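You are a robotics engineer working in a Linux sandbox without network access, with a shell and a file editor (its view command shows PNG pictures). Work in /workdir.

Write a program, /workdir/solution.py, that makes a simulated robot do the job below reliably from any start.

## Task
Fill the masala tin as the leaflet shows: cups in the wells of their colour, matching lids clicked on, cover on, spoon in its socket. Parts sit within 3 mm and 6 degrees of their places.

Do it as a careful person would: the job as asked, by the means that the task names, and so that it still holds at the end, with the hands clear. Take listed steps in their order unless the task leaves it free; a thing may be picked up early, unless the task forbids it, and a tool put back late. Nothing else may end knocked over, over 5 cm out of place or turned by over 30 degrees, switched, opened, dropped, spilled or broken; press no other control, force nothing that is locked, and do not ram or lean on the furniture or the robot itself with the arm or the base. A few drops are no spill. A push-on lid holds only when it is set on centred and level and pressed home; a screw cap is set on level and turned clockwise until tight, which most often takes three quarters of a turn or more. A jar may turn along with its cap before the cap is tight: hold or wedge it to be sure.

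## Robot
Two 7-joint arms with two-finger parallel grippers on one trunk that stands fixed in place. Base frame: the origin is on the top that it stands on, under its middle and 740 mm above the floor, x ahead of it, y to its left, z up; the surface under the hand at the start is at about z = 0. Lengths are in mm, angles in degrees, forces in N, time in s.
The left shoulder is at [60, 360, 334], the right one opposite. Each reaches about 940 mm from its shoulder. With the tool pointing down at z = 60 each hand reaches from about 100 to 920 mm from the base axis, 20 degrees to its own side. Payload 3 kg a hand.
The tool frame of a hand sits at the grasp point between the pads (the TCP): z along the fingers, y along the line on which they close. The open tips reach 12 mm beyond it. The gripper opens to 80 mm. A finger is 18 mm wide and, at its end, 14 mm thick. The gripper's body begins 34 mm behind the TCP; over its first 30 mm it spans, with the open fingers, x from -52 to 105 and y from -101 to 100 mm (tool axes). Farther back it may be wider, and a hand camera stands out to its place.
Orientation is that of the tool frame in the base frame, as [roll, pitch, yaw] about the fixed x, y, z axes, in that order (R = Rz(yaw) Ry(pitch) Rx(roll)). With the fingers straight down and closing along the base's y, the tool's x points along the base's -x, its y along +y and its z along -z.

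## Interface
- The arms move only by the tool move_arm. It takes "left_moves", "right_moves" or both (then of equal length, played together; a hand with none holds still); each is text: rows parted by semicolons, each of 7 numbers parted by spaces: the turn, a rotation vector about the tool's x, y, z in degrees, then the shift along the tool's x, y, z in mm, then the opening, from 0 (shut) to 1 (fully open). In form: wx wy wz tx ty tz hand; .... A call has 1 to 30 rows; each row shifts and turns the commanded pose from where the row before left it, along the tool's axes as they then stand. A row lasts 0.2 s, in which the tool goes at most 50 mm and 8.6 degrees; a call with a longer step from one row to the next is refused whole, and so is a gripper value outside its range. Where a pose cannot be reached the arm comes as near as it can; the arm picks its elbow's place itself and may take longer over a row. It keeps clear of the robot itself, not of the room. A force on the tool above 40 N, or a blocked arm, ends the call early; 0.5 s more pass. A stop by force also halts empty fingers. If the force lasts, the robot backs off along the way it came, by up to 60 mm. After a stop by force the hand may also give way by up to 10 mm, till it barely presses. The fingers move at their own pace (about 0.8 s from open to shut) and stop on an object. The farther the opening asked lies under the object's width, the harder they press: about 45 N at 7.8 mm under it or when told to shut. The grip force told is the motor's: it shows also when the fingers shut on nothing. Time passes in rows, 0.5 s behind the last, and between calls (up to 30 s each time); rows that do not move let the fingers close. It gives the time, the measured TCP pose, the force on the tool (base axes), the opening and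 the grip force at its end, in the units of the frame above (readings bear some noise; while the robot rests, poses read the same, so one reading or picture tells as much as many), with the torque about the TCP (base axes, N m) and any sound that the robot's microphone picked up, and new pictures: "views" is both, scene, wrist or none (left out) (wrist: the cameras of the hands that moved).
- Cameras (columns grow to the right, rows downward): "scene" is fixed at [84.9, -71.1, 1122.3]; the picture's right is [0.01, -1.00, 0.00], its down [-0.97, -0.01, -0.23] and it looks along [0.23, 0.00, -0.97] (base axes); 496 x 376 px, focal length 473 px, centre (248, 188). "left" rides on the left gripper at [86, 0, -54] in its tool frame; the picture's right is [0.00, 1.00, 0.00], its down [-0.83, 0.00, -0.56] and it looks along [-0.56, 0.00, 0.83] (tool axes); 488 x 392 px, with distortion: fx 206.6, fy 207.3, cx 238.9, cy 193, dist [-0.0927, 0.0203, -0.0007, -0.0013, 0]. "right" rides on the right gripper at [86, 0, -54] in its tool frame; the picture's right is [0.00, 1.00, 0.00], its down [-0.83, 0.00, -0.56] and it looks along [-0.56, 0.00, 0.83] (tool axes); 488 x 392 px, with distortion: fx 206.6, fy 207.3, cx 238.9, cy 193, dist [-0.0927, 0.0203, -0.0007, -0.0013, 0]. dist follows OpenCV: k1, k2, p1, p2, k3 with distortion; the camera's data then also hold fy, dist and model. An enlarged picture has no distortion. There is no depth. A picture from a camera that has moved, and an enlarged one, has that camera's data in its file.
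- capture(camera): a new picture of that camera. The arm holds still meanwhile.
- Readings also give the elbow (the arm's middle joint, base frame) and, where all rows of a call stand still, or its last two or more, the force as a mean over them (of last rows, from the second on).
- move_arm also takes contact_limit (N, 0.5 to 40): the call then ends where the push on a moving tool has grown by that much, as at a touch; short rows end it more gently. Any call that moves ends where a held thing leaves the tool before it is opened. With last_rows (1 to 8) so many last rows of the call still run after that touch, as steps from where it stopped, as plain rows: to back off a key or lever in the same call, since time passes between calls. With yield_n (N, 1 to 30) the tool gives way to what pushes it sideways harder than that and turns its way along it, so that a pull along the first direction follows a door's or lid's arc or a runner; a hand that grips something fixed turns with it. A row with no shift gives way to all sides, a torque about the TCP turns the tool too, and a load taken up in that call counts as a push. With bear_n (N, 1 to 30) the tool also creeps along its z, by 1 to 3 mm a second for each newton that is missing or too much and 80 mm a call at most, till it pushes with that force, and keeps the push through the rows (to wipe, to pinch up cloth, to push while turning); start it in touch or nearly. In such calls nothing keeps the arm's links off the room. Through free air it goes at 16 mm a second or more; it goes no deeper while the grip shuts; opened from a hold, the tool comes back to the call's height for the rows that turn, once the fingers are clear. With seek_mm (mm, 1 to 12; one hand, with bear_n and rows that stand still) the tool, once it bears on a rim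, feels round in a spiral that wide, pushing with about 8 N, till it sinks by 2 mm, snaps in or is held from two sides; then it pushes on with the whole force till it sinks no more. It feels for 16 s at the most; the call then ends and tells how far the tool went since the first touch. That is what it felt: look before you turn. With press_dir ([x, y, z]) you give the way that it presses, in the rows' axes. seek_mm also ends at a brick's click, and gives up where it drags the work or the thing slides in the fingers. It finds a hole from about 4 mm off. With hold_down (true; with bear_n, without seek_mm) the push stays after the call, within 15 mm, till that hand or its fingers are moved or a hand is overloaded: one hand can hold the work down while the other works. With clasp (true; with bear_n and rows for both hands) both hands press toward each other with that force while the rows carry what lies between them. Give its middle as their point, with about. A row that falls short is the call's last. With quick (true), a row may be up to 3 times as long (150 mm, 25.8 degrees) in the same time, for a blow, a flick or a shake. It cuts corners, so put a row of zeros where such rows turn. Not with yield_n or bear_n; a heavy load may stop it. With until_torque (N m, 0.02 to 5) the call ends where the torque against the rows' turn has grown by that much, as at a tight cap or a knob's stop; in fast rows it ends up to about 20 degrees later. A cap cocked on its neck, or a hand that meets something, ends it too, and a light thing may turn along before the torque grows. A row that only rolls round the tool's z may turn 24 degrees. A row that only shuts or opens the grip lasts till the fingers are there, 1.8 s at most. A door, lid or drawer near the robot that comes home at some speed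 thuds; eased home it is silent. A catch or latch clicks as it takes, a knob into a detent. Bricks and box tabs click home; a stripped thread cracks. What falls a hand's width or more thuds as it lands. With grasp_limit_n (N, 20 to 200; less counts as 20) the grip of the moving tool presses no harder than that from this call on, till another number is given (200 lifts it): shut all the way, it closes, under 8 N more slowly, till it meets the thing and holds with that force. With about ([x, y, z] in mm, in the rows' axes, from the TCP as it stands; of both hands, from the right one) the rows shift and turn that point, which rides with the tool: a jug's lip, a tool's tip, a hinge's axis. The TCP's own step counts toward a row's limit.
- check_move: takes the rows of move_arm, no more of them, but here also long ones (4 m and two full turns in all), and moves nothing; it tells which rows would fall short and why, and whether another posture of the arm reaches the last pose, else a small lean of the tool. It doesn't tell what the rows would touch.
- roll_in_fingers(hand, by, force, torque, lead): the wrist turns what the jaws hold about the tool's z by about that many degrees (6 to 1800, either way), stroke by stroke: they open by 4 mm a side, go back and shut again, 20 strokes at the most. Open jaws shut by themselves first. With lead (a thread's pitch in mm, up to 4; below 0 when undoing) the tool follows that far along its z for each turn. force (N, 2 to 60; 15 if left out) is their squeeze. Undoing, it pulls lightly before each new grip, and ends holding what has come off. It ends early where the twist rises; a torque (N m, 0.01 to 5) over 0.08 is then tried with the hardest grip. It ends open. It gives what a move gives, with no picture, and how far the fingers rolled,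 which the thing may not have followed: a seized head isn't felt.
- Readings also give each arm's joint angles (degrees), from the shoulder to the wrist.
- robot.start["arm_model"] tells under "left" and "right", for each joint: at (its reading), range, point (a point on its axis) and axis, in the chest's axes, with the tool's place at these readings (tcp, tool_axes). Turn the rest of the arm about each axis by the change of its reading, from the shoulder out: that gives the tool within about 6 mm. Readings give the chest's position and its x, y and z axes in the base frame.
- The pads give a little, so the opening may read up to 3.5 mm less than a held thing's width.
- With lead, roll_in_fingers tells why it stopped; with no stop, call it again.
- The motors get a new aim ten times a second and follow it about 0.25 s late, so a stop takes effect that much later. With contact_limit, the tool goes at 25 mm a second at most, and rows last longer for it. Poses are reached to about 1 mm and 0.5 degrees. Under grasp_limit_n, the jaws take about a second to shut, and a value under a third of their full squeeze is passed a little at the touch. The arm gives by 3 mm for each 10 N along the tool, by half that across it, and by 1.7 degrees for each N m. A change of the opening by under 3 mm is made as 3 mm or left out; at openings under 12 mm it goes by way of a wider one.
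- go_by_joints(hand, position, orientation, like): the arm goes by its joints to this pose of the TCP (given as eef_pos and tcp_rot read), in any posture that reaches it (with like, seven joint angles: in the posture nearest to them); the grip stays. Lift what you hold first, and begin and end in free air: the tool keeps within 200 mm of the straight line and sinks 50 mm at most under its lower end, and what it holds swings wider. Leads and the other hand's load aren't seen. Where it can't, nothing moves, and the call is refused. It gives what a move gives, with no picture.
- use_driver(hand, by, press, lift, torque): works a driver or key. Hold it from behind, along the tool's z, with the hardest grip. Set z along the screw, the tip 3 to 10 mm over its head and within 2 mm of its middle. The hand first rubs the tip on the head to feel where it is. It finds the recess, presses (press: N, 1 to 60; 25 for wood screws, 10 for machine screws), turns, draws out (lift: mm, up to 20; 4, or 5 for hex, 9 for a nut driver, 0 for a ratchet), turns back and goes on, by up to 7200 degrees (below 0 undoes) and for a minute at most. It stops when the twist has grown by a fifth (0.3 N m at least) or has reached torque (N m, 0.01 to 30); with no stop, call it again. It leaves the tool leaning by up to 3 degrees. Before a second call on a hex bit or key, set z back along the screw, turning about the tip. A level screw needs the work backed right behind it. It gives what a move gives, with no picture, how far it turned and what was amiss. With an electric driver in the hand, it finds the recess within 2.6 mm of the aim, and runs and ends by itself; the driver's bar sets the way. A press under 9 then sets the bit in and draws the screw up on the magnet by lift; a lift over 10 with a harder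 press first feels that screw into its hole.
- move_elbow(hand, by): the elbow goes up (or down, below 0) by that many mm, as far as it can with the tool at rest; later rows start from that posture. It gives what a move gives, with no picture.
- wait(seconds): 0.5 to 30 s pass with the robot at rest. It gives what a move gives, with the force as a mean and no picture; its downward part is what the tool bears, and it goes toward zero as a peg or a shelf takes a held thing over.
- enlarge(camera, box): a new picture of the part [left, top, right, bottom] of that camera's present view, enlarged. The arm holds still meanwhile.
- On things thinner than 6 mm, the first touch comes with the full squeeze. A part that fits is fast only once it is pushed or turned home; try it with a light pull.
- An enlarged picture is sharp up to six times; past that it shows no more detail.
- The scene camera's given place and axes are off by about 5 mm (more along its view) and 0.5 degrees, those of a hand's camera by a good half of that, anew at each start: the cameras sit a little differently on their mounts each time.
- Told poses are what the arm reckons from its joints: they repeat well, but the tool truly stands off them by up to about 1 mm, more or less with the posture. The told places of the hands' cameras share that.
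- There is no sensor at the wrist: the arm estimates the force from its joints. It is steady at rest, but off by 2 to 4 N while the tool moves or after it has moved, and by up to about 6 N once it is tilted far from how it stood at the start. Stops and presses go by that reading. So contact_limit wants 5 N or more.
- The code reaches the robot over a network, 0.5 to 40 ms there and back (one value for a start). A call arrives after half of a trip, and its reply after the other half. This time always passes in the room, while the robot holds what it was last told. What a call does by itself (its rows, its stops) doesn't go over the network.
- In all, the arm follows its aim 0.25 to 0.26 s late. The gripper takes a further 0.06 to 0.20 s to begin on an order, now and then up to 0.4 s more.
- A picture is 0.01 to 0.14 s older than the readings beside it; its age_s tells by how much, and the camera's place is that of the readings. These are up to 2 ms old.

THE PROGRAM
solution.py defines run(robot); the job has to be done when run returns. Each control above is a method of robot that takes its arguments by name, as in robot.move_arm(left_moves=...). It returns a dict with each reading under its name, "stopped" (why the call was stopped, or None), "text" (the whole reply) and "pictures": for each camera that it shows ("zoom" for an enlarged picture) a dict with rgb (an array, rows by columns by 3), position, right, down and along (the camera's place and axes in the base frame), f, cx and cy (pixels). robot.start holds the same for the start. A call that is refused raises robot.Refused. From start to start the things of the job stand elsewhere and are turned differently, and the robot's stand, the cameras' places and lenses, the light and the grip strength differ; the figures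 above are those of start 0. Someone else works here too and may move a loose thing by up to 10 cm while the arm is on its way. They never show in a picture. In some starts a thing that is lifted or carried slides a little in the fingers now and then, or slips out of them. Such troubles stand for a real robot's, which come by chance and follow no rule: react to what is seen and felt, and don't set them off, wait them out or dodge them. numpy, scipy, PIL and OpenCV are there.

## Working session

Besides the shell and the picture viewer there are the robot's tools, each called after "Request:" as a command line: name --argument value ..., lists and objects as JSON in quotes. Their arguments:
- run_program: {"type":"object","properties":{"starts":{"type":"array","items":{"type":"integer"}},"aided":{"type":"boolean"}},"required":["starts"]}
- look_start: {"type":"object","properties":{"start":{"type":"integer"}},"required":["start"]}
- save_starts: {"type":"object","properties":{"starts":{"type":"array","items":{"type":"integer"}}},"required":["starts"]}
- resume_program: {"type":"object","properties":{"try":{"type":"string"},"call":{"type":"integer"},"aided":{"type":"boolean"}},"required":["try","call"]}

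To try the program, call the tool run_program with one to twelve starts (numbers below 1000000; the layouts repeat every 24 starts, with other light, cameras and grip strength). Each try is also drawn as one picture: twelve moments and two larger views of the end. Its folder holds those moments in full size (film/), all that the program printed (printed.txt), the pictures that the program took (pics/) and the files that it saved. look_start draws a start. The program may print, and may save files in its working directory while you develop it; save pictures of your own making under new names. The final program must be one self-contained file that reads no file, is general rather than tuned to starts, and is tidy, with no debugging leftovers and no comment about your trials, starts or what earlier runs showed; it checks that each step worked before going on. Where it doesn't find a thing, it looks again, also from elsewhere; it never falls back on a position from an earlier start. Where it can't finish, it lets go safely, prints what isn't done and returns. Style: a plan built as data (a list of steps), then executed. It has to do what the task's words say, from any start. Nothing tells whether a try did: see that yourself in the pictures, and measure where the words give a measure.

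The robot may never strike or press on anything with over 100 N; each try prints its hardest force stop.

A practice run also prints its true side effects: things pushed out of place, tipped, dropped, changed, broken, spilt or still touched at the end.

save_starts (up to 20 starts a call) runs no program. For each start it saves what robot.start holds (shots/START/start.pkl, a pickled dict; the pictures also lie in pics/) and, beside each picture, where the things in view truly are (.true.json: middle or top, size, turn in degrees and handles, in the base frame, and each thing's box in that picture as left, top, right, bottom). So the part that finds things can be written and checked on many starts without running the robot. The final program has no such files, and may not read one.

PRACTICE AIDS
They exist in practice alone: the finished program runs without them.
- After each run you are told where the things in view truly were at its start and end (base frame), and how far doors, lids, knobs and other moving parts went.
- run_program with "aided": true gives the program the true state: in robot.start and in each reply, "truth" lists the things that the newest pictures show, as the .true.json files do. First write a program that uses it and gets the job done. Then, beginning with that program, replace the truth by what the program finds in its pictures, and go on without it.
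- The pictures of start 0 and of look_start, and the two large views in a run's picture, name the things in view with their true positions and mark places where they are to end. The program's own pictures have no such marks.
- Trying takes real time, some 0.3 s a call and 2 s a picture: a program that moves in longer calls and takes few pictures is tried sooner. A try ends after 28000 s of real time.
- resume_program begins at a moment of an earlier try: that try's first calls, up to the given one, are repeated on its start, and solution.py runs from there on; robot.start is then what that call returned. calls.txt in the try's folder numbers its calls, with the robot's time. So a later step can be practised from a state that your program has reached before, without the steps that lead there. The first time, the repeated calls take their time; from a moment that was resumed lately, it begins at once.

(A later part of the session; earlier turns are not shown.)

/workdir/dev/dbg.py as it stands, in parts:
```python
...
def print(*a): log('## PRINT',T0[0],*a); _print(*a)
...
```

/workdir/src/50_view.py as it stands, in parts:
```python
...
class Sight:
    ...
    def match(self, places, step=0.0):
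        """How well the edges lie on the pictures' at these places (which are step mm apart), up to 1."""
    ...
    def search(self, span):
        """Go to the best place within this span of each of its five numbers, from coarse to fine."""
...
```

View /workdir/v/m.png

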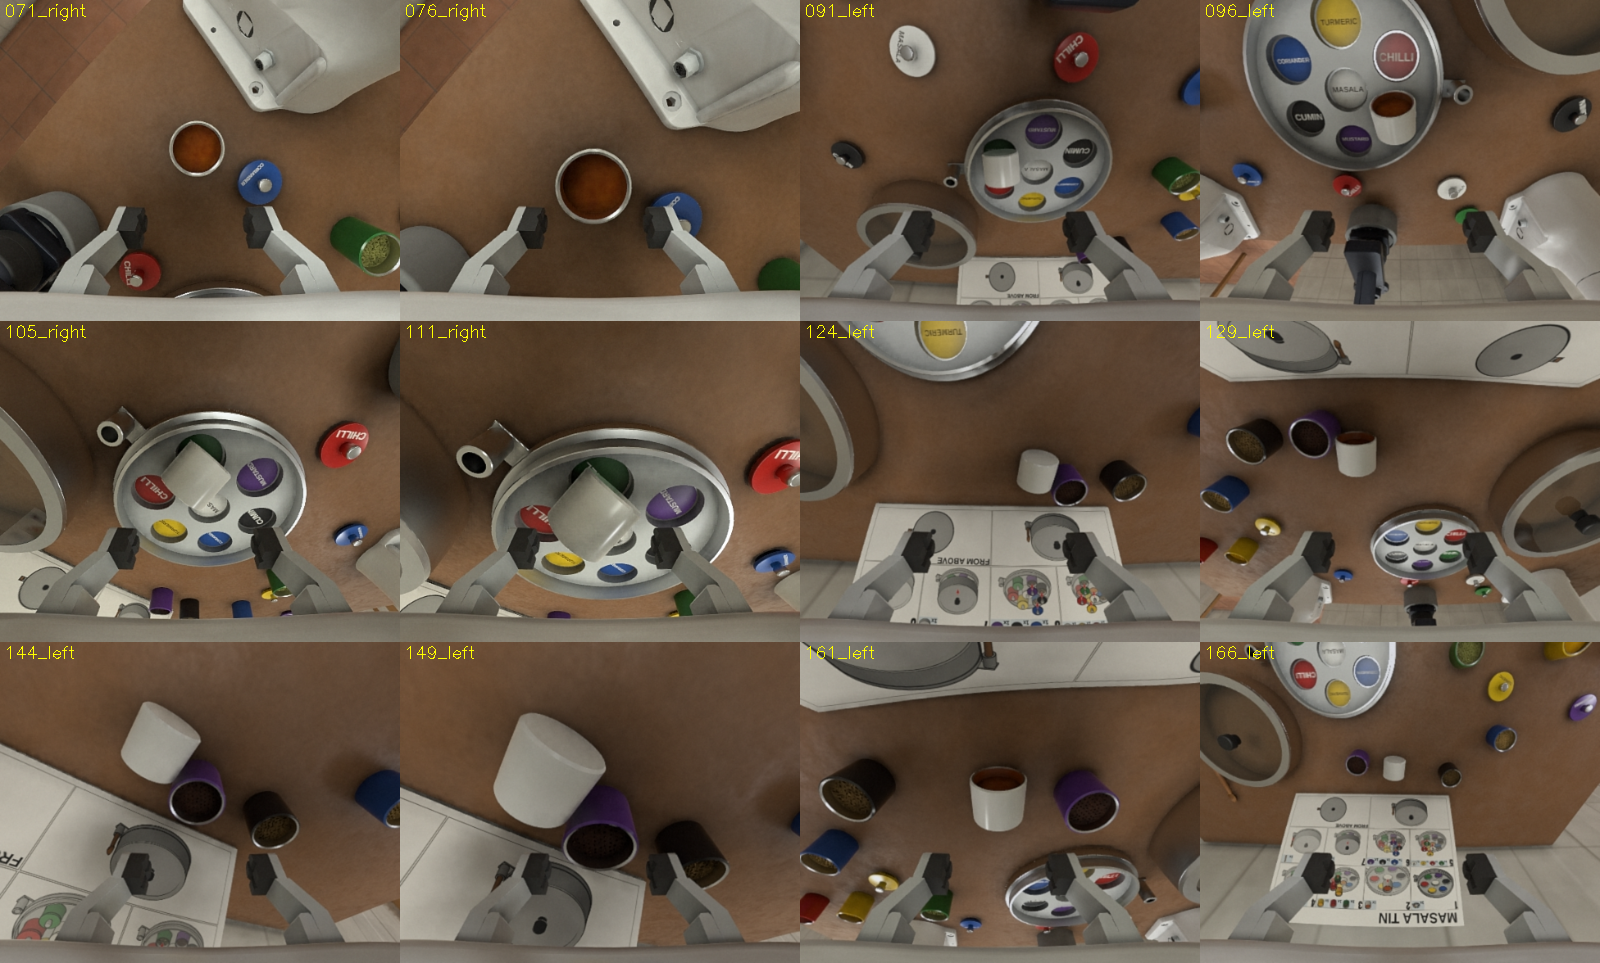

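```bash
cd /workdir && sed -n 60,70p runs/046_start217/calls.txt | tr '\n' ';'; cat > solution.py <<'E'
def run(robot):
    print([l for l in robot.start['text'].split('\n') if 'stop' in l], [robot.start[s + '_eef_pos'] for s in ('left', 'right')])
E
python3 - <<'E'
import glob,re,numpy as np,collections
R=collections.defaultdict(list)
for f in sorted(glob.glob('/workdir/runs/0[3-4][0-9]_start*/log.txt')):
    goal=None; L=[l for l in open(f) if ' pic ' not in l]
    for i,l in enumerate(L):
        m=re.match(r'#  take (.*?) (left|right) \[(.*?)\] lean (\S+) .* to \[(.*?)\]',l)
        if m: goal=np.array(eval(m[5])); key=(m[1].split()[-1],'askew' if abs(eval(m[3])[4])>8 else 'level')
        if l.startswith('## PRINT'): goal=None
        if goal is not None and 'contact_limit' in l and ' move ' in l and 'move' in L[i+1] and 'contact_limit' not in L[i+1]:
            p=np.array(eval(re.search(r'\[([-\d.,]+)\]',l)[1])); w0=float(re.search(r' w ([\d.]+)',l)[1]); w1=float(re.search(r' w ([\d.]+)',L[i+1])[1])
            if np.hypot(*(p-goal)[:2])<4 and w1>w0+5 and not any('in hand' in x for x in L[i-6:i]): R[key].append(round(p[2]-goal[2],1)); goal=None
for k,v in R.items(): print(k,len(v),np.percentile(v,[0,50,90]).round(1),sorted(v)[-5:])
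E
```

```text
60 120.9 s move_arm;61 123.4 s move_arm;62 123.4 s capture;63 125.2 s move_arm;64 126.8 s move_arm;65 127.9 s move_arm;66 131.0 s move_arm;67 133.3 s move_arm;68 134.2 s move_arm;69 135.3 s move_arm;70 137.4 s go_by_joints;('spoon', 'level') 54 [-1.1 -0.   0.5] [np.float64(0.7), np.float64(0.8), np.float64(0.8), np.float64(1.1), np.float64(2.0)]
('cup', 'level') 75 [-0.9  0.2  0.7] [np.float64(0.9), np.float64(1.0), np.float64(1.0), np.float64(1.8), np.float64(23.2)]
('lid', 'level') 138 [-1.  -0.   0.5] [np.float64(0.8), np.float64(0.8), np.float64(2.1), np.float64(2.5), np.float64(5.9)]
('cover', 'level') 5 [-0.3  0.1  0.9] [np.float64(-0.3), np.float64(-0.1), np.float64(0.1), np.float64(0.2), np.float64(1.3)]
('cup', 'askew') 15 [-5.  -1.   5.2] [np.float64(-0.6), np.float64(2.9), np.float64(4.1), np.float64(6.0), np.float64(10.3)]
('lid', 'askew') 1 [-4.8 -4.8 -4.8] [np.float64(-4.8)]
```

Request:
resume_program --try "046_start217" --call 67 --aided true

```text
start 217: the program ran to its end; ended at 133 s after 0 calls; force stops 0; side effects: md cup masala is still touched; picture: runs/047_start217/film.png
truly, at the start (base frame, mm): masala tin base middle [304.0, 63.0, 18.0], turned -90.0 degrees; masala cup middle [48.0, 190.0, 21.0], turned 140.0 degrees; turmeric cup middle [241.0, 424.0, 21.0], turned 65.0 degrees; chilli cup middle [233.0, 539.0, 21.0], turned -100.0 degrees; fennel cup middle [263.0, 249.0, 21.0], turned -133.0 degrees; mustard cup middle [509.0, 172.0, 21.0], turned 92.0 degrees; cumin cup middle [500.0, 257.0, 21.0], turned -143.0 degrees; coriander cup middle [409.0, 357.0, 21.0], turned -103.0 degrees; masala tin cover middle [404.0, -199.0, 43.0], turned -92.0 degrees; spice spoon middle [491.0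, 57.0, 6.0], turned -161.0 degrees; masala lid middle [99.0, -145.0, 12.0], turned -23.0 degrees; turmeric lid middle [314.0, 334.0, 12.0], turned -114.0 degrees; chilli lid middle [104.0, 37.0, 12.0], turned -43.0 degrees; fennel lid middle [21.0, -194.0, 12.0], turned -4.0 degrees; mustard lid middle [342.0, 529.0, 12.0], turned -58.0 degrees; cumin lid middle [237.0, -292.0, 12.0], turned 38.0 degrees
truly, at the end (base frame, mm): masala tin base middle [263.0, -1.0, 18.0], turned -89.0 degrees; masala cup middle [201.0, -49.0, 51.0], turned -129.0 degrees; turmeric cup middle [241.0, 424.0, 21.0], turned 65.0 degrees; chilli cup middle [233.0, 539.0, 21.0], turned -100.0 degrees; fennel cup middle [263.0, 249.0, 21.0], turned -133.0 degrees; mustard cup middle [509.0, 172.0, 21.0], turned 92.0 degrees; cumin cup middle [500.0, 257.0, 21.0], turned -143.0 degrees; coriander cup middle [409.0, 357.0, 21.0], turned -103.0 degrees; masala tin cover middle [404.0, -199.0, 43.0], turned -92.0 degrees; spice spoon middle [541.0, -349.0, 6.0], turned -72.0 degrees; masala lid middle [99.0, -145.0, 12.0], turned -23.0 degrees; turmeric lid middle [314.0, 334.0, 12.0], turned -114.0 degrees; chilli lid middle [104.0, 37.0, 12.0], turned -43.0 degrees; fennel lid middle [21.0, -194.0, 12.0], turned -4.0 degrees; mustard lid middle [342.0, 529.0, 12.0], turned -58.0 degrees; cumin lid middle [237.0, -292.0, 12.0], turned 38.0 degrees
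["stopped in row 9 (right hand): the force on the tool changed by as much as was asked; the commanded pose now lies on the row's line, as far along as the tool got"] [[339.7, 500.4, 600.0], [205.2, -45.3, 63.6]]
```

```bash
cd /workdir; ls; cat src/70_job.py
```

```text
dev
pics
runs
shots
solution.py
src
start0
v
# -------------------------------------------------------------------- the job

# Rounds of places to look at the table from, for the left hand: x, y, z, the headings that will do, pitch.
SURVEYS = [
    [(410, 130, 340, (0,), 0), (410, 130, 340, (0,), 34), (410, 480, 340, (0,), 34)],
    [(x, y, 260, (180, 135, 225, 90, 270, 0), 0) for x, y in ((250, 100), (250, 600), (480, 350), (480, 0))],
    [(x, y, 200, (270, 90, 315, 45, 180, 0), 15) for x, y in ((200, 50), (350, 300), (450, 560), (200, 620), (450, 100))],
]
# Where the spoon is tried on its socket, ahead of the aim and beside it: it is least sure along the camera's line of sight.
SOCKET_TRIES = ((0, 0), (2.3, 0), (-2.3, 0), (4.6, 0), (-4.6, 0), (1.2, 2), (1.2, -2))
TOUCH = 8.0                          # N at which a careful descent ends
CLICK_FORCES = (10, 14, 18, 22, 26, 30)      # N, rising in small steps so that a lid doesn't slam home
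ATTEMPTS = 10


def outlooks(point, heading, height):
    """Poses from which a hand's camera looks down at a point from about this side, the best first."""
    return [(*(point[:2] - 20 * unit(heading + turn)), height + rise, heading + turn, 0)
            for rise in (0, 50, 100) for turn in (0, 20, -20)]


class Job:
    """The steps of the plan, and the moves that they are made of."""

    def __init__(self, robot):
        self.arms = [Arm(robot, side) for side in SIDES]
        self.bench = Bench()
        self.planner = Planner(self.arms, self.bench)
        self.eyes = Eyes(self.arms, self.bench)
        self.due = []                # the things whose turn has come, the latest first

    # ---- getting about with an empty hand

    def travel(self, arm, goal):
        """Go to this posture: if need be after rising, and at a pinch leaving it to the robot to keep clear of itself."""
        for margin, rise in product((BODY_MARGIN, -BODY_MARGIN), (0, 50, 100, 100, 150)):
            if rise and self.planner.is_clear(arm, [raised(arm.pose, rise)], None, arm.opening):
                arm.slide(raised(arm.pose, rise))
            route = self.planner.route(arm, goal, margin)
            if route:
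                for posture in route:
                    arm.swing(posture)
                return
        raise Trouble(f"no clear way for the {arm.side} arm")

    def park(self, arm):
        if np.abs(arm.joints - self.planner.parked[arm]).max() > 10:
            self.travel(arm, self.planner.parked[arm])

    def go(self, arm, posture):
        self.park(self.planner.other(arm))
        self.travel(arm, posture)

    def stand_at(self, arm, poses):
        """Go to the best of these poses; tells whether one could be reached."""
        posture = self.planner.outlook(arm, np.array(poses, float))
        if posture is not None:
            self.go(arm, posture)
        return posture is not None

    def survey(self, stations):
        views = []
        for arm in self.arms:
            self.park(self.planner.other(arm))
            arm.fingers(FULL_OPENING)
            views += [self.eyes.look(arm) for x, y, z, headings, pitch in stations
                      if self.stand_at(arm, [(x, y, z, heading, pitch) * MIRROR[arm.side] for heading in headings])]
        return views

    def look_round(self, arm, point, headings=(0, 90, 180, 270), height=130):
        """Views of a point from these sides."""
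        arm.fingers(FULL_OPENING)
        return [self.eyes.look(arm) for heading in headings if self.stand_at(arm, outlooks(point, heading, height))]

    def study_tin(self):
        """Look at the tin from all sides with both cameras; gives those views."""
        views = [view for arm in self.arms for view in self.look_round(arm, self.bench.tin.place)]
        self.eyes.calibrate(views)
        self.eyes.find_socket(views)
        return views

    def look_near(self, thing):
        """Look for a round thing about where it was last known to be, and once more if it shows off to the side."""
        for height in (170, 140):
            spot, views = thing.place, []
            for arm in sorted(self.arms, key=lambda arm: abs(length(spot[:2] - arm.chain.base) - 450)):
                if len(views) < 3:
                    views += self.look_round(arm, spot, height=height)
            thing.lost = len(views) < 2 or not self.eyes.find_fallen(views, thing)
            if thing.lost or not thing.place[2] or length((thing.place - spot)[:2]) < 30:
                return

    def find_lost(self):
        """Look for what is lost, from more and more places."""
        for thing in self.bench.lost():
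            if thing.place is not None and thing.kind in ("cup", "lid", "cover"):
                self.look_near(thing)
        for stations in SURVEYS:
            lost = self.bench.lost()
            if lost:
                self.eyes.find(self.survey(stations))
            if self.bench.tin in lost and not self.bench.tin.lost:
                self.study_tin()
        if self.bench.lost():
            raise Trouble(f"not found: {', '.join(thing.name for thing in self.bench.lost())}")

    # ---- taking and leaving things

    def approach(self, arm, thing, pose):
        if arm.slide(pose, touch=TOUCH) and length((arm.measured - pose)[:3]) > 3:
            thing.lost = True
            raise Trouble(f"the hand met something over the {thing.name}")

    def take(self, thing, transfer):
        """Look at the thing from close by, grip it and lift it; gives the rest of the way."""
        arm, hold, headings = transfer.arm, transfer.hold, [transfer.heading]
        self.planner.failed.append((arm, hold.on(thing, headings)[0]))
        self.park(self.planner.other(arm))
        arm.fingers(hold.opening)
        self.go(arm, transfer.posture)
        self.eyes.review(self.eyes.look_closely(arm, thing.middle, KINDS[thing.kind].zoom), thing)

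        grasp, way = arm.unwound(hold.on(thing, headings)[0]), arm.unwound(transfer.way)
        way[0, [0, 1, 3, 4]] = grasp[[0, 1, 3, 4]]
        descent = [backed(grasp, HOVER), grasp]
        if not self.planner.is_clear(arm, descent, thing, hold.opening) or not arm.in_reach([*descent, *way[:-1]]):
            raise Trouble(f"no room to take the {thing.name} that way")
        arm.slide(descent[0])
        arm.way_out = descent[0]
        self.approach(arm, thing, backed(grasp, LAST_LOOK, 0))
        if not self.eyes.confirm([self.eyes.look(arm)], thing, 5):
            raise Trouble(f"the {thing.name} isn't where it was")
        place = hold.facing(thing, headings)[0]
        self.approach(arm, thing, arm.unwound(hold.hand(place)))
        if thing.kind == "spoon" and abs(wrap(place[3] - thing.place[3])) > 8:      # turn it into line, and let it settle
            arm.fingers(0)
            arm.fingers(hold.width + LOOSE)
        if not arm.grip(thing, place, hold):
            thing.lost = True
            raise Trouble(f"the {thing.name} wasn't between the fingers")
        self.planner.failed.pop()
        arm.slide(way[0], shift=25)
        return way[1:]

    def let_go(self, arm):
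        thing, arm.held = arm.held, None
        thing.place = arm.hold.place(arm.measured)
        arm.way_out = raised(arm.pose, max(30, FREE_HEIGHT - arm.pose[2]))
        arm.fingers(round(arm.width + LOOSE))
        arm.withdraw()

    def hand_over(self, giver):
        """The other hand takes the spoon by its bowl, so that it can hang straight down; gives that arm and its way on."""
        spoon, taker = giver.held, self.planner.other(giver)
        spoon.place = giver.hold.place(giver.measured)
        posture = self.planner.outlook(taker, backed(BY_THE_BOWL.hand(spoon.place), HOVER)[None], parked=False)
        if posture is None:
            raise Trouble("no room to hand the spoon over")
        views = self.eyes.look_closely(giver, spoon.place[:3], 1.5)[1:]
        taker.fingers(BY_THE_BOWL.opening)
        self.travel(taker, posture)
        taker.way_out = taker.pose
        face_down = self.eyes.in_hand(views + self.eyes.look_closely(taker, spoon.middle, 2.5), giver)
        if taker.slide(taker.unwound(BY_THE_BOWL.hand(spoon.place)), touch=TOUCH) or not taker.grip(spoon, spoon.place, BY_THE_BOWL):
            raise Trouble("the spoon's bowl wasn't between the fingers")
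        giver.held = None
        giver.fingers(giver.hold.opening)
        with suppress(Trouble):      # as far as it reaches
            giver.slide(backed(giver.pose, 130), shift=20)
            retreat = giver.unwound(RETREAT * MIRROR[taker.side])
            if self.planner.is_clear(giver, [retreat], None, giver.opening):
                giver.slide(retreat)
        self.park(giver)
        home = self.bench.home(spoon)
        way = self.planner.onward(taker, turned(home, [home[3] + 180 * face_down]))
        if way is None:
            raise Trouble("no way on with the spoon")
        return taker, way

    def set_down(self, arm, way):
        """Bring what the hand holds along the way to its end, and leave it on the table there."""
        thing, goal = arm.held, way[-1]
        arm.slide(*way[:-1])
        if not arm.slide(raised(goal, 12), shift=5, touch=TOUCH):
            arm.slide(raised(goal, -5), shift=2, touch=6)
        self.let_go(arm)
        thing.lost = thing.place[2] > 25 or abs(thing.place[4]) > 40 or arm.hold.anyhow
        thing.place[[2, 4]] = HANDLE_RADIUS * (thing.kind == "spoon"), 0

    def shift_aside(self, thing):
        """Lay a thing elsewhere, or else a loose one that hems it in; failing that, take it anyhow, or a cup out of its well."""
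        near = self.planner.in_the_way(thing)
        for mover, anyhow in [(thing, False), *((other, False) for other in near if not other.home),
                              (thing, True), *((other, False) for other in near if other.home)]:
            transfer = self.planner.aside(mover, anyhow)
            if transfer:
                mover.home = False
                self.set_down(transfer.arm, self.take(mover, transfer))
                self.planner.failed.clear()
                return
        self.planner.failed.clear()
        raise Trouble(f"no way to take the {thing.name}")

    def fetch(self, thing):
        """Take a thing so that it can be brought home; gives the arm and the rest of its way."""
        for _ in range(6):
            self.find_lost()
            transfer = self.planner.homeward(thing)
            if transfer:
                break
            self.shift_aside(thing)
        else:
            raise Trouble(f"no way to bring the {thing.name} home")
        arm, way = transfer.arm, self.take(thing, transfer)
        if thing.kind != "spoon":
            return arm, way
        arm.slide(*way)
        return self.hand_over(arm)

    # ---- seating things

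    def aim(self, arm):
        """With the thing held over its seat, look at both; gives the hand's pose that seats it."""
        thing, tin = arm.held, self.bench.tin
        heading = arm.hold.place(arm.measured)[3]
        seat = raised(self.bench.home(thing), KINDS[thing.kind].entry)
        views = self.eyes.look_closely(arm, (seat[:3] + arm.hold.place(arm.measured)[:3]) / 2, min(2.2, KINDS[thing.kind].zoom))
        self.eyes.in_hand(views, arm)
        if not self.eyes.confirm(views, tin):
            raise Trouble("the tin isn't where it was")
        goal = turned(self.bench.home(thing), [heading])[0]
        if thing.kind == "lid":
            cup = self.bench.things[f"{thing.spice} cup"]
            sight = self.eyes.sight(views, cup).search((3, 3, 0, 0, 0)).refine((2, 2, 1, 0, 0))
            goal[:2] = (goal[:2] + sight.place[:2]) / 2
        elif thing.kind == "spoon":
            goal[:2] += self.eyes.sight(views, tin, shape="socket").refine((2, 2, 0, 0, 0)).place[:2] - tin.place[:2]
        return arm.hold.hand(goal)

    def lower_in(self, arm, goal):
        """Bring a round thing down into its seat, feeling for it if need be; tells whether it went home."""
        entry, lid = KINDS[arm.held.kind].entry, arm.held.kind == "lid"
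        if arm.slide(raised(goal, entry + 4), shift=5, touch=TOUCH) and arm.measured[2] > goal[2] + entry + 6:
            return False
        arm.settle(raised(goal, entry + 4))
        arm.snapped = False
        arm.slide(raised(goal, -3), shift=2.5, touch=TOUCH)
        for force, seek in ((TOUCH, None), (12, 5)):
            if not arm.snapped and arm.measured[2] > goal[2] + 3:
                arm.press(force, seek=seek)
        for _ in range(2):
            if lid and not arm.snapped and arm.measured[2] < goal[2] + 3:
                arm.press(*CLICK_FORCES)
        return arm.snapped if lid else arm.measured[2] < goal[2] + 3

    def stand_in(self, arm, goal):
        """Try the spoon on its socket, here and round about, so lightly that it won't turn in the fingers."""
        entry = KINDS["spoon"].entry
        for ahead, aside in SOCKET_TRIES:
            over = goal + (*ahead * unit(goal[3]) + aside * unit(goal[3] + 90), entry + 8, 0, 0)
            if arm.slide(over, shift=5, touch=TOUCH):
                break
            arm.settle(over)
            arm.slide(raised(over, -entry - 11), shift=1.5, touch=6)
            if goal[2] + 6 < arm.measured[2] < goal[2] + entry - 10:
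                arm.press(10)
            if arm.measured[2] < goal[2] + 9:
                return True
            arm.slide(over, shift=10)
        return False

    def is_home(self, views, thing):
        sight = self.eyes.sight(views, thing).search((3, 3, 0, 0, 0)).refine((2, 2, 0, 0, 0))
        return sight.score > DOUBTFUL and length((sight.place - thing.place)[:2]) < 5.5

    def bring_home(self, thing):
        arm, way = self.fetch(thing)
        arm.slide(*way[:-1])
        for _ in range(1 if thing.kind == "spoon" else 3):
            goal = self.aim(arm)
            over = np.r_[goal[:2], way[-2, 2], goal[3:]]
            arm.slide(over, shift=20)
            if (self.stand_in if thing.kind == "spoon" else self.lower_in)(arm, goal):
                break
            arm.slide(over, shift=10)
        else:
            raise Trouble(f"the {thing.name} wouldn't go home")
        self.let_go(arm)
        thing.home = True
        self.bench.put(thing, self.bench.home(thing))
        if not self.is_home([self.eyes.look(arm)], thing):
            views = self.look_round(arm, thing.place)
            if not (self.eyes.confirm(views, self.bench.tin, 12) and self.is_home(views, thing)):
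                thing.home, thing.lost = False, True
                raise Trouble(f"the {thing.name} doesn't sit right")

    # ---- the steps

    def draw_back(self):
        for arm in self.arms:
            arm.slide(np.array([min(arm.pose[0], 440), arm.pose[1], 340, 0, 0]))

    def study(self):
        """Find the leaflet and the tin, calibrate both cameras on the tin, then find all the parts."""
        views = self.survey(SURVEYS[0])
        self.eyes.find_leaflet(views)
        self.eyes.find(views, ("cover", "tin"))
        if self.bench.tin.lost:
            raise Trouble("the tin wasn't found")
        close = self.study_tin()
        self.eyes.read_wells(close)
        self.bench.things["cover"].lost = True
        self.eyes.find(views + close[::2])
        self.find_lost()

    def lay_ready(self, name):
        """Lay a thing where it can still be taken when the tin is full."""
        thing = self.bench.things[name]
        self.find_lost()
        transfer = None if self.planner.is_handy(thing) else self.planner.aside(thing)
        if transfer:
            self.set_down(transfer.arm, self.take(thing, transfer))

    def seat(self, name):
        """Bring a thing home, and after it any that had to make room."""
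        self.due.insert(0, self.bench.things[name])
        while missing := [thing for thing in self.due if not thing.home]:
            self.bring_home(missing[0])

    def square_up(self, name):
        """Look at the standing spoon's bowl from two sides, and turn it in its socket till it faces the right way."""
        spoon = self.bench.things[name]
        self.seat(name)
        arm, home = min(self.arms, key=lambda arm: length((arm.measured - spoon.place)[:2])), self.bench.home(spoon)
        bowl = BY_THE_BOWL.hand(home)
        arm.fingers(BY_THE_BOWL.opening)
        for _ in range(3):
            views = [self.eyes.look_closely(arm, bowl[:3], 4)[1] for side in (45, -45)
                     if self.stand_at(arm, outlooks(bowl, bowl[3] + side, 140))]
            if not views:
                return
            sight = max((Sight(views, "bowl", place).search((1.5, 1.5, 1.5, 0, 0)).refine((2, 2, 2, 6, 1))
                         for place in turned(home, home[3] + np.arange(-32, 33, 4))), key=lambda sight: sight.score)
            grasp, turn = BY_THE_BOWL.hand(sight.place) * (1, 1, 1, 1, 0), home[3] - sight.place[3]
            if sight.score < DOUBTFUL or abs(turn) < 3 or not self.stand_at(arm, [raised(grasp, 46)]):
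                return
            arm.way_out = arm.pose
            if not arm.slide(arm.unwound(grasp), touch=TOUCH) and arm.grip(spoon, sight.place, BY_THE_BOWL):
                spoon.home = False
                arm.slide(arm.pose + (0, 0, 0, turn, 0))
                self.let_go(arm)
                spoon.home = True
            arm.withdraw()
            arm.fingers(BY_THE_BOWL.opening)

    def clear_away(self):
        for arm in self.arms:
            self.park(arm)

    # ---- when a step has failed

    def recover(self):
        """Leave both hands empty and in free air."""
        for arm in self.arms:
            if arm.slipped:
                thing, arm.held = arm.held, None
                thing.place, thing.lost = np.r_[arm.measured[:2], 0, 0, 0], True
                arm.way_out = raised(arm.pose, max(10, 150 - arm.pose[2]))
            arm.withdraw()
        for arm in self.arms:
            if arm.held:
                with suppress(Trouble):
                    self.park(self.planner.other(arm))
                self.set_down(arm, self.planner.put_away(arm))


LEAFLET_CUPS = ("masala", "fennel", "chilli", "turmeric", "coriander", "cumin", "mustard")
LEAFLET_LIDS = ("fennel", "chilli", "turmeric", "masala", "coriander", "cumin", "mustard")

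PLAN = [
    ("draw the hands back", Job.draw_back),
    ("find the parts", Job.study),
    ("lay the spoon ready", Job.lay_ready, "spoon"),
    *((f"{spice} cup into its well", Job.seat, f"{spice} cup") for spice in LEAFLET_CUPS),
    *((f"{spice} lid onto its cup", Job.seat, f"{spice} lid") for spice in LEAFLET_LIDS),
    ("cover onto the tin", Job.seat, "cover"),
    ("spoon into its socket", Job.seat, "spoon"),
    ("spoon facing as shown", Job.square_up, "spoon"),
    ("hands clear", Job.clear_away),
]


def attempt(job, title, step, *arguments):
    """Do a step, trying again after trouble; tells whether it got done."""
    for _ in range(ATTEMPTS):
        try:
            job.recover()
            step(job, *arguments)
            return True
        except Trouble as trouble:
            print(f"{title}: {trouble}")
    return False


def run(robot):
    job = Job(robot)
    for done, step in enumerate(PLAN):
        if not attempt(job, *step):
            attempt(job, "hands clear", Job.clear_away)
            print("Not done:", "; ".join(title for title, *_ in PLAN[done:]))
            return
    print("The masala tin is filled and closed.")
```

```bash
cd /workdir; cat src/00_head.py src/20_bench.py
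```

```text
"""Fill the masala tin as its leaflet shows: cups, lids, cover, spoon.

The job is the list PLAN at the end of this file.  Each step finds its part with
the hand cameras, plans a clear way for one arm, moves the part and then checks
the result; a step that failed is tried again from what the cameras show then.

Lengths are in mm, angles in degrees.  A pose is (x, y, z, heading, pitch): the
heading is the way the hand's camera looks, and a positive pitch leans the hand
away from its camera's side, so that the camera rises.
"""
from contextlib import contextmanager, suppress
from copy import copy, deepcopy
from dataclasses import dataclass, replace
from itertools import product

import cv2
import numpy as np
from scipy.ndimage import maximum_filter
from scipy.optimize import linear_sum_assignment
from scipy.spatial.transform import Rotation

# ------------------------------------------------------------------ the parts

CUP_RADIUS, CUP_LIP, CUP_HEIGHT = 24.5, 23.2, 42.0
LID_RADIUS, LID_PLUG, LID_TOP, LID_KNOB, LID_HEIGHT, PLUG_RADIUS = 25.2, 6.0, 10.0, 7.0, 24.0, 20.5
LID_SEAT = 40.0                      # underside of a lid that is home on a cup in the tin
TIN_RADIUS, TIN_LEDGE = 114.0, 16.0
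RIM_RADIUS, RIM_BORE, RIM_TOP = 108.0, 105.0, 30.0
WELL_RING, WELL_RADIUS, WELL_TOP, WELL_FLOOR, LABEL_RADIUS = 69.0, 25.5, 14.0, 4.0, 23.2
SOCKET_ARM, SOCKET_RADIUS, SOCKET_BORE, SOCKET_TOP, SOCKET_FLOOR = 132.0, 10.5, 6.75, 36.0, 4.0
COVER_RADIUS, COVER_WINDOW, COVER_TOP, COVER_KNOB, COVER_HEIGHT = 112.5, 96.4, 60.0, 15.0, 86.0
HANDLE_END, BOWL_MIDDLE, BOWL_END = -40.0, 50.0, 65.0           # along the spoon, from the middle of its handle
HANDLE_RADIUS, BOWL_LENGTH, BOWL_WIDTH, BOWL_RIM, BOWL_HOLLOW = 6.0, 31.4, 23.0, 3.3, (28.3, 21.3)
TAPER = (HANDLE_END, 2.0, 35.0), (HANDLE_RADIUS, HANDLE_RADIUS, 4.3)
LEAFLET_LEAN, LEAFLET_HEIGHT = 0.58, 270.0      # it recedes by LEAN for each mm of height
LEAFLET_WIDTH = 420.0
TABLE_BESIDE, WALL_BESIDE, WALL_BEHIND = 560.0, 920.0, 270.0      # safe room from the middle of the leaflet's foot

# Tones (see View) of each spice's paint seen from above, of that paint on a cup's wall, and of the spice itself.
PAINTS = {
    "masala": ((0.42, 0.66, 0.86), (0.09, 0.27, 0.44), (0.10, -0.24, -0.69)),          # white
    "fennel": ((-0.45, 0.23, 0.02), (-0.85, -0.30, -0.62), (-0.11, 0.14, -0.09)),      # green
    "chilli": ((0.30, -0.45, -0.30), (-0.21, -0.90, -0.92), (0.05, -0.69, -0.74)),     # red
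    "turmeric": ((0.52, 0.63, -0.17), (0.04, 0.06, -0.88), (0.40, 0.36, -0.90)),       # yellow
    "coriander": ((-0.45, 0.05, 0.75), (-0.94, -0.54, 0.07), (-0.04, 0.02, -0.16)),    # blue
    "cumin": ((-0.66, -0.45, -0.25), (-0.97, -0.92, -0.82), (-0.41, -0.35, -0.45)),    # black
    "mustard": ((-0.13, -0.18, 0.59), (-0.56, -0.71, -0.01), (-0.79, -0.78, -0.65)),   # purple
}
WOOD = (0.15, 0.08, -0.03)

SIDES = ("left", "right")
FINGERTIPS = 12.0                    # how far they reach beyond the TCP
FULL_OPENING, LOOSE = 80.0, 9.0      # the fingers let go by opening LOOSE wider than a thing


class Trouble(Exception):
    """A step went otherwise than planned; it may be tried again."""


class Refusal(Trouble):
    """The robot refused a call, and nothing moved."""


def unit(angle):
    """Level unit vector(s) at this bearing."""
    angle = np.radians(angle)
    return np.stack([np.cos(angle), np.sin(angle)], -1)


def bearing(vector):
    return np.degrees(np.arctan2(vector[..., 1], vector[..., 0]))


def wrap(angle):
    return (np.asarray(angle) + 180.0) % 360.0 - 180.0


def length(vector):
    return np.linalg.norm(vector, axis=-1)


def at_height(xy, z):
    xy = np.asarray(xy, float)
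    return np.concatenate([xy, np.broadcast_to(z, xy.shape[:-1])[..., None]], -1)


def ring(radius, z, count):
    """Points round a level circle about the origin."""
    return at_height(radius * unit(np.arange(count) * 360.0 / count), z)


WELLS = np.vstack([(0, 0), WELL_RING * unit(np.arange(30, 360, 60))])      # in the tin's axes, with its socket along x


def raised(pose, height):
    return pose + np.multiply.outer(height, [0, 0, 1, 0, 0])


def tool_axes(pose):
    """Rotation matrices (the tool's axes as columns) of poses."""
    heading, pitch = np.radians(pose[..., 3]), np.radians(pose[..., 4])
    ch, sh, cp, sp = np.cos(heading), np.sin(heading), np.cos(pitch), np.sin(pitch)
    return np.stack([np.stack([-ch * cp, -sh * cp, sp], -1),
                     np.stack([-sh, ch, 0 * ch], -1),
                     np.stack([-ch * sp, -sh * sp, -cp], -1)], -1)


def pose_of(position, axes):
    return np.r_[position, bearing(axes[:2, 1]) - 90, np.degrees(np.arctan2(axes[2, 0], -axes[2, 2]))]


# ------------------------------------------------------------ what lies where

LYING = 60.0                         # a cup or lid that leans more has fallen over


@dataclass
class Hold:
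    """How a hand has a thing."""
    offset: tuple                    # the TCP in the thing's axes
    width: float                     # what the fingers read on it
    opening: float                   # the opening that goes round it
    turn: float = 0.0                # the hand's heading and pitch against the thing's
    lean: float = 0.0
    anyhow: bool = False             # it is taken as if it stood upright, and may turn in the fingers

    def fits(self, width, play):
        return abs(width - self.width) < play + 11 * self.anyhow

    def between(self, place, pose):
        """This hold as it is with the thing at the place and the hand at the pose."""
        turn, lean = pose[3:] - place[3:]
        return replace(self, offset=(pose[:3] - place[:3]) @ thing_axes(place), turn=turn, lean=lean)

    def facing(self, thing, headings):
        """The places that the thing counts as having when taken at these headings; of a slant, the part along each is kept."""
        kind, places = KINDS[thing.kind], turned(thing.place, headings)
        places[:, 4] *= 0 if self.anyhow else unit(places[:, 3] - thing.place[3])[:, 0]
        places[:, :3] += (thing_axes(thing.place) - thing_axes(places)) @ ((0, 0, kind.waist) if self.anyhow else kind.hold.offset)
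        return places

    def hand(self, places):
        """The hand's poses that bring the thing to these places."""
        return np.concatenate([places[..., :3] + thing_axes(places) @ self.offset,
                               places[..., 3:] + (self.turn, self.lean)], -1)

    def on(self, thing, headings):
        """The hand's poses that take the thing at these headings."""
        return self.hand(self.facing(thing, headings))

    def place(self, pose):
        """The thing's place with the hand at this pose."""
        place = pose - (0, 0, 0, self.turn, self.lean)
        place[:3] -= thing_axes(place) @ self.offset
        return place

    def load(self, thing):
        """The thing's spheres in tool axes."""
        spheres = thing.spheres()
        spheres[:, :3] = (spheres[:, :3] - self.offset) @ tool_axes(np.array([0, 0, 0, self.turn, self.lean]))
        return spheres


@dataclass
class Kind:
    """How a kind of thing stands in the way, and how it is handled."""
    columns: tuple                   # upright tubes: distance along its heading, bore, radius, top
    hold: Hold = None                # the usual one
    heights: tuple = ()              # heights to carry it at, the lowest first
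    entry: float = 0.0               # how far it sinks into its seat
    zoom: float = 2.0                # how much a close look at it is enlarged
    waist: float = 0.0               # where along its axis its bulk lies
    on_edge: tuple = (13, 30)        # left at this height and slant, it rocks onto its underside

    @property
    def top(self):
        return self.columns[0][3]


KINDS = {
    "tin": Kind(((0, RIM_BORE, TIN_RADIUS, RIM_TOP), (0, 0, RIM_BORE, WELL_TOP), (SOCKET_ARM, 0, SOCKET_RADIUS, SOCKET_TOP))),
    "cup": Kind(((0, 0, CUP_RADIUS, CUP_HEIGHT),),
                Hold((0, 0, 32), 48.5, 59), heights=(66, 104), entry=10, zoom=3, waist=21),
    "lid": Kind(((0, 0, LID_RADIUS, LID_TOP), (0, 0, LID_KNOB, LID_HEIGHT)),
                Hold((0, 0, 24), 13.2, 36), heights=(76, 104), entry=7, zoom=3, waist=8, on_edge=(34, 66)),
    "cover": Kind(((0, 0, COVER_RADIUS, COVER_TOP), (0, 0, COVER_KNOB, COVER_HEIGHT)),
                  Hold((0, 0, 77), 28.8, 56), heights=(86, 110), entry=15, zoom=1.5, waist=58),
    "spoon": Kind(tuple((along, 0, 8, 6) for along in range(-35, 35, 13)) + ((BOWL_MIDDLE, 0, 16, 8),),
                  Hold((0, 0, 8), 11.5, 46), heights=(70, 100, 140), entry=32,
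                  on_edge=(-22, 48)),        # pushed down that far, it turns flat in the fingers
}


def thing_axes(place):
    """A thing's place is given like a pose, with its z axis up at no pitch."""
    return tool_axes(place) * (-1, 1, -1)


@dataclass(eq=False)
class Thing:
    kind: str
    spice: str = ""
    place: np.ndarray = None         # middle of its underside (the spoon's: of its handle); None if not known
    home: bool = False               # it sits where it belongs, and moves with the tin
    lost: bool = True                # it has to be looked for before its place can be trusted

    @property
    def name(self):
        return f"{self.spice} {self.kind}".strip()

    @property
    def overturned(self):
        return bool(self.spice) and abs(self.place[4]) > LYING

    @property
    def middle(self):
        return self.place[:3] + thing_axes(self.place) @ KINDS[self.kind].hold.offset

    def columns(self):
        axes = thing_axes(self.place)
        return [(*(self.place[:2] + axes[:2] @ (along, 0, top / 2)), bore, radius,
                 self.place[2] + axes[2] @ (along, 0, top) + radius * abs(axes[2, 0]))
                for along, bore, radius, top in KINDS[self.kind].columns]

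    def tubes(self):
        """Its columns as far as they hide other things (x, y, bore, radius, bottom, top); the cover's top is glass."""
        return [(x, y, COVER_WINDOW if radius == COVER_RADIUS else bore, radius, self.place[2], top)
                for x, y, bore, radius, top in self.columns()]

    def spheres(self):
        """Spheres round its outline, in its own axes."""
        if self.kind == "spoon":
            return np.array([(along, 0, 0, radius) for along, _, radius, _ in KINDS["spoon"].columns], float)
        _, _, radius, top = KINDS[self.kind].columns[0]
        centres = np.vstack([ring(radius - 6, z, 8 + int(radius / 4)) for z in {6, max(6, top - 6)}])
        return np.column_stack([centres, np.full(len(centres), 7.0)])


def turned(place, headings):
    """The place at each of these headings."""
    places = np.tile(np.asarray(place, float), (len(headings), 1))
    places[:, 3] = headings
    return places


class Bench:
    """All that is known of the table."""

    def __init__(self):
        things = [Thing(kind) for kind in ("tin", "cover", "spoon")]
        things += [Thing(kind, spice) for kind in ("cup", "lid") for spice in PAINTS]
        self.things = {thing.name: thing for thing in things}
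        self.tin = self.things["tin"]
        self.wells = {}              # the middle of each spice's well, in the tin's axes
        self.leaflet = Leaflet(np.array([570.0, 0.0]), 90.0, 2000.0)    # until it is seen: all across the far side

    def known(self, *without):
        return [thing for thing in self.things.values() if thing.place is not None and thing not in without]

    def trusted(self, *without):
        return [thing for thing in self.known(*without) if not (self.tin if thing.home else thing).lost]

    def lost(self):
        """The things to look for; the tin has to wait while the cover lies askew on it."""
        cover = self.things["cover"]
        hidden = not (cover.lost or cover.home) and cover.place[2] > 12 and length((cover.place - self.tin.place)[:2]) < 200
        return [thing for thing in self.things.values() if thing.lost and not (hidden and thing is self.tin)]

    def columns(self, *without):
        return np.array([column for thing in self.known(*without) for column in thing.columns()]).reshape(-1, 5)

    def tubes(self, *without):
        return [tube for thing in self.trusted(*without) for tube in thing.tubes()]

    def home(self, thing):
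        """The place where the thing belongs."""
        centre, heading = self.tin.place[:2], self.tin.place[3]
        if thing.kind == "spoon":
            return np.r_[centre + SOCKET_ARM * unit(heading), SOCKET_FLOOR - HANDLE_END, heading, -90]
        if thing.spice:
            centre = centre + thing_axes(self.tin.place)[:2, :2] @ self.wells[thing.spice]
        return np.r_[centre, {"cup": WELL_FLOOR, "lid": LID_SEAT, "cover": TIN_LEDGE}[thing.kind], heading, 0]

    def without(self, thing):
        bench = copy(self)
        bench.things = {name: other for name, other in self.things.items() if other is not thing}
        return bench

    def finished(self):
        """A bench on which only the spoon is still to be put away."""
        bench = Bench()
        bench.leaflet, bench.things["cover"].home = self.leaflet, True
        bench.put(bench.tin, self.tin.place)
        return bench

    def with_tin(self, place):
        bench = deepcopy(self)
        bench.put(bench.tin, place)
        return bench

    def put(self, thing, place):
        """Note a thing's place; what the tin holds goes with it."""
        thing.place, thing.lost = place, False
        for part in self.things.values():
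            if part.home:
                part.place = self.home(part)
```

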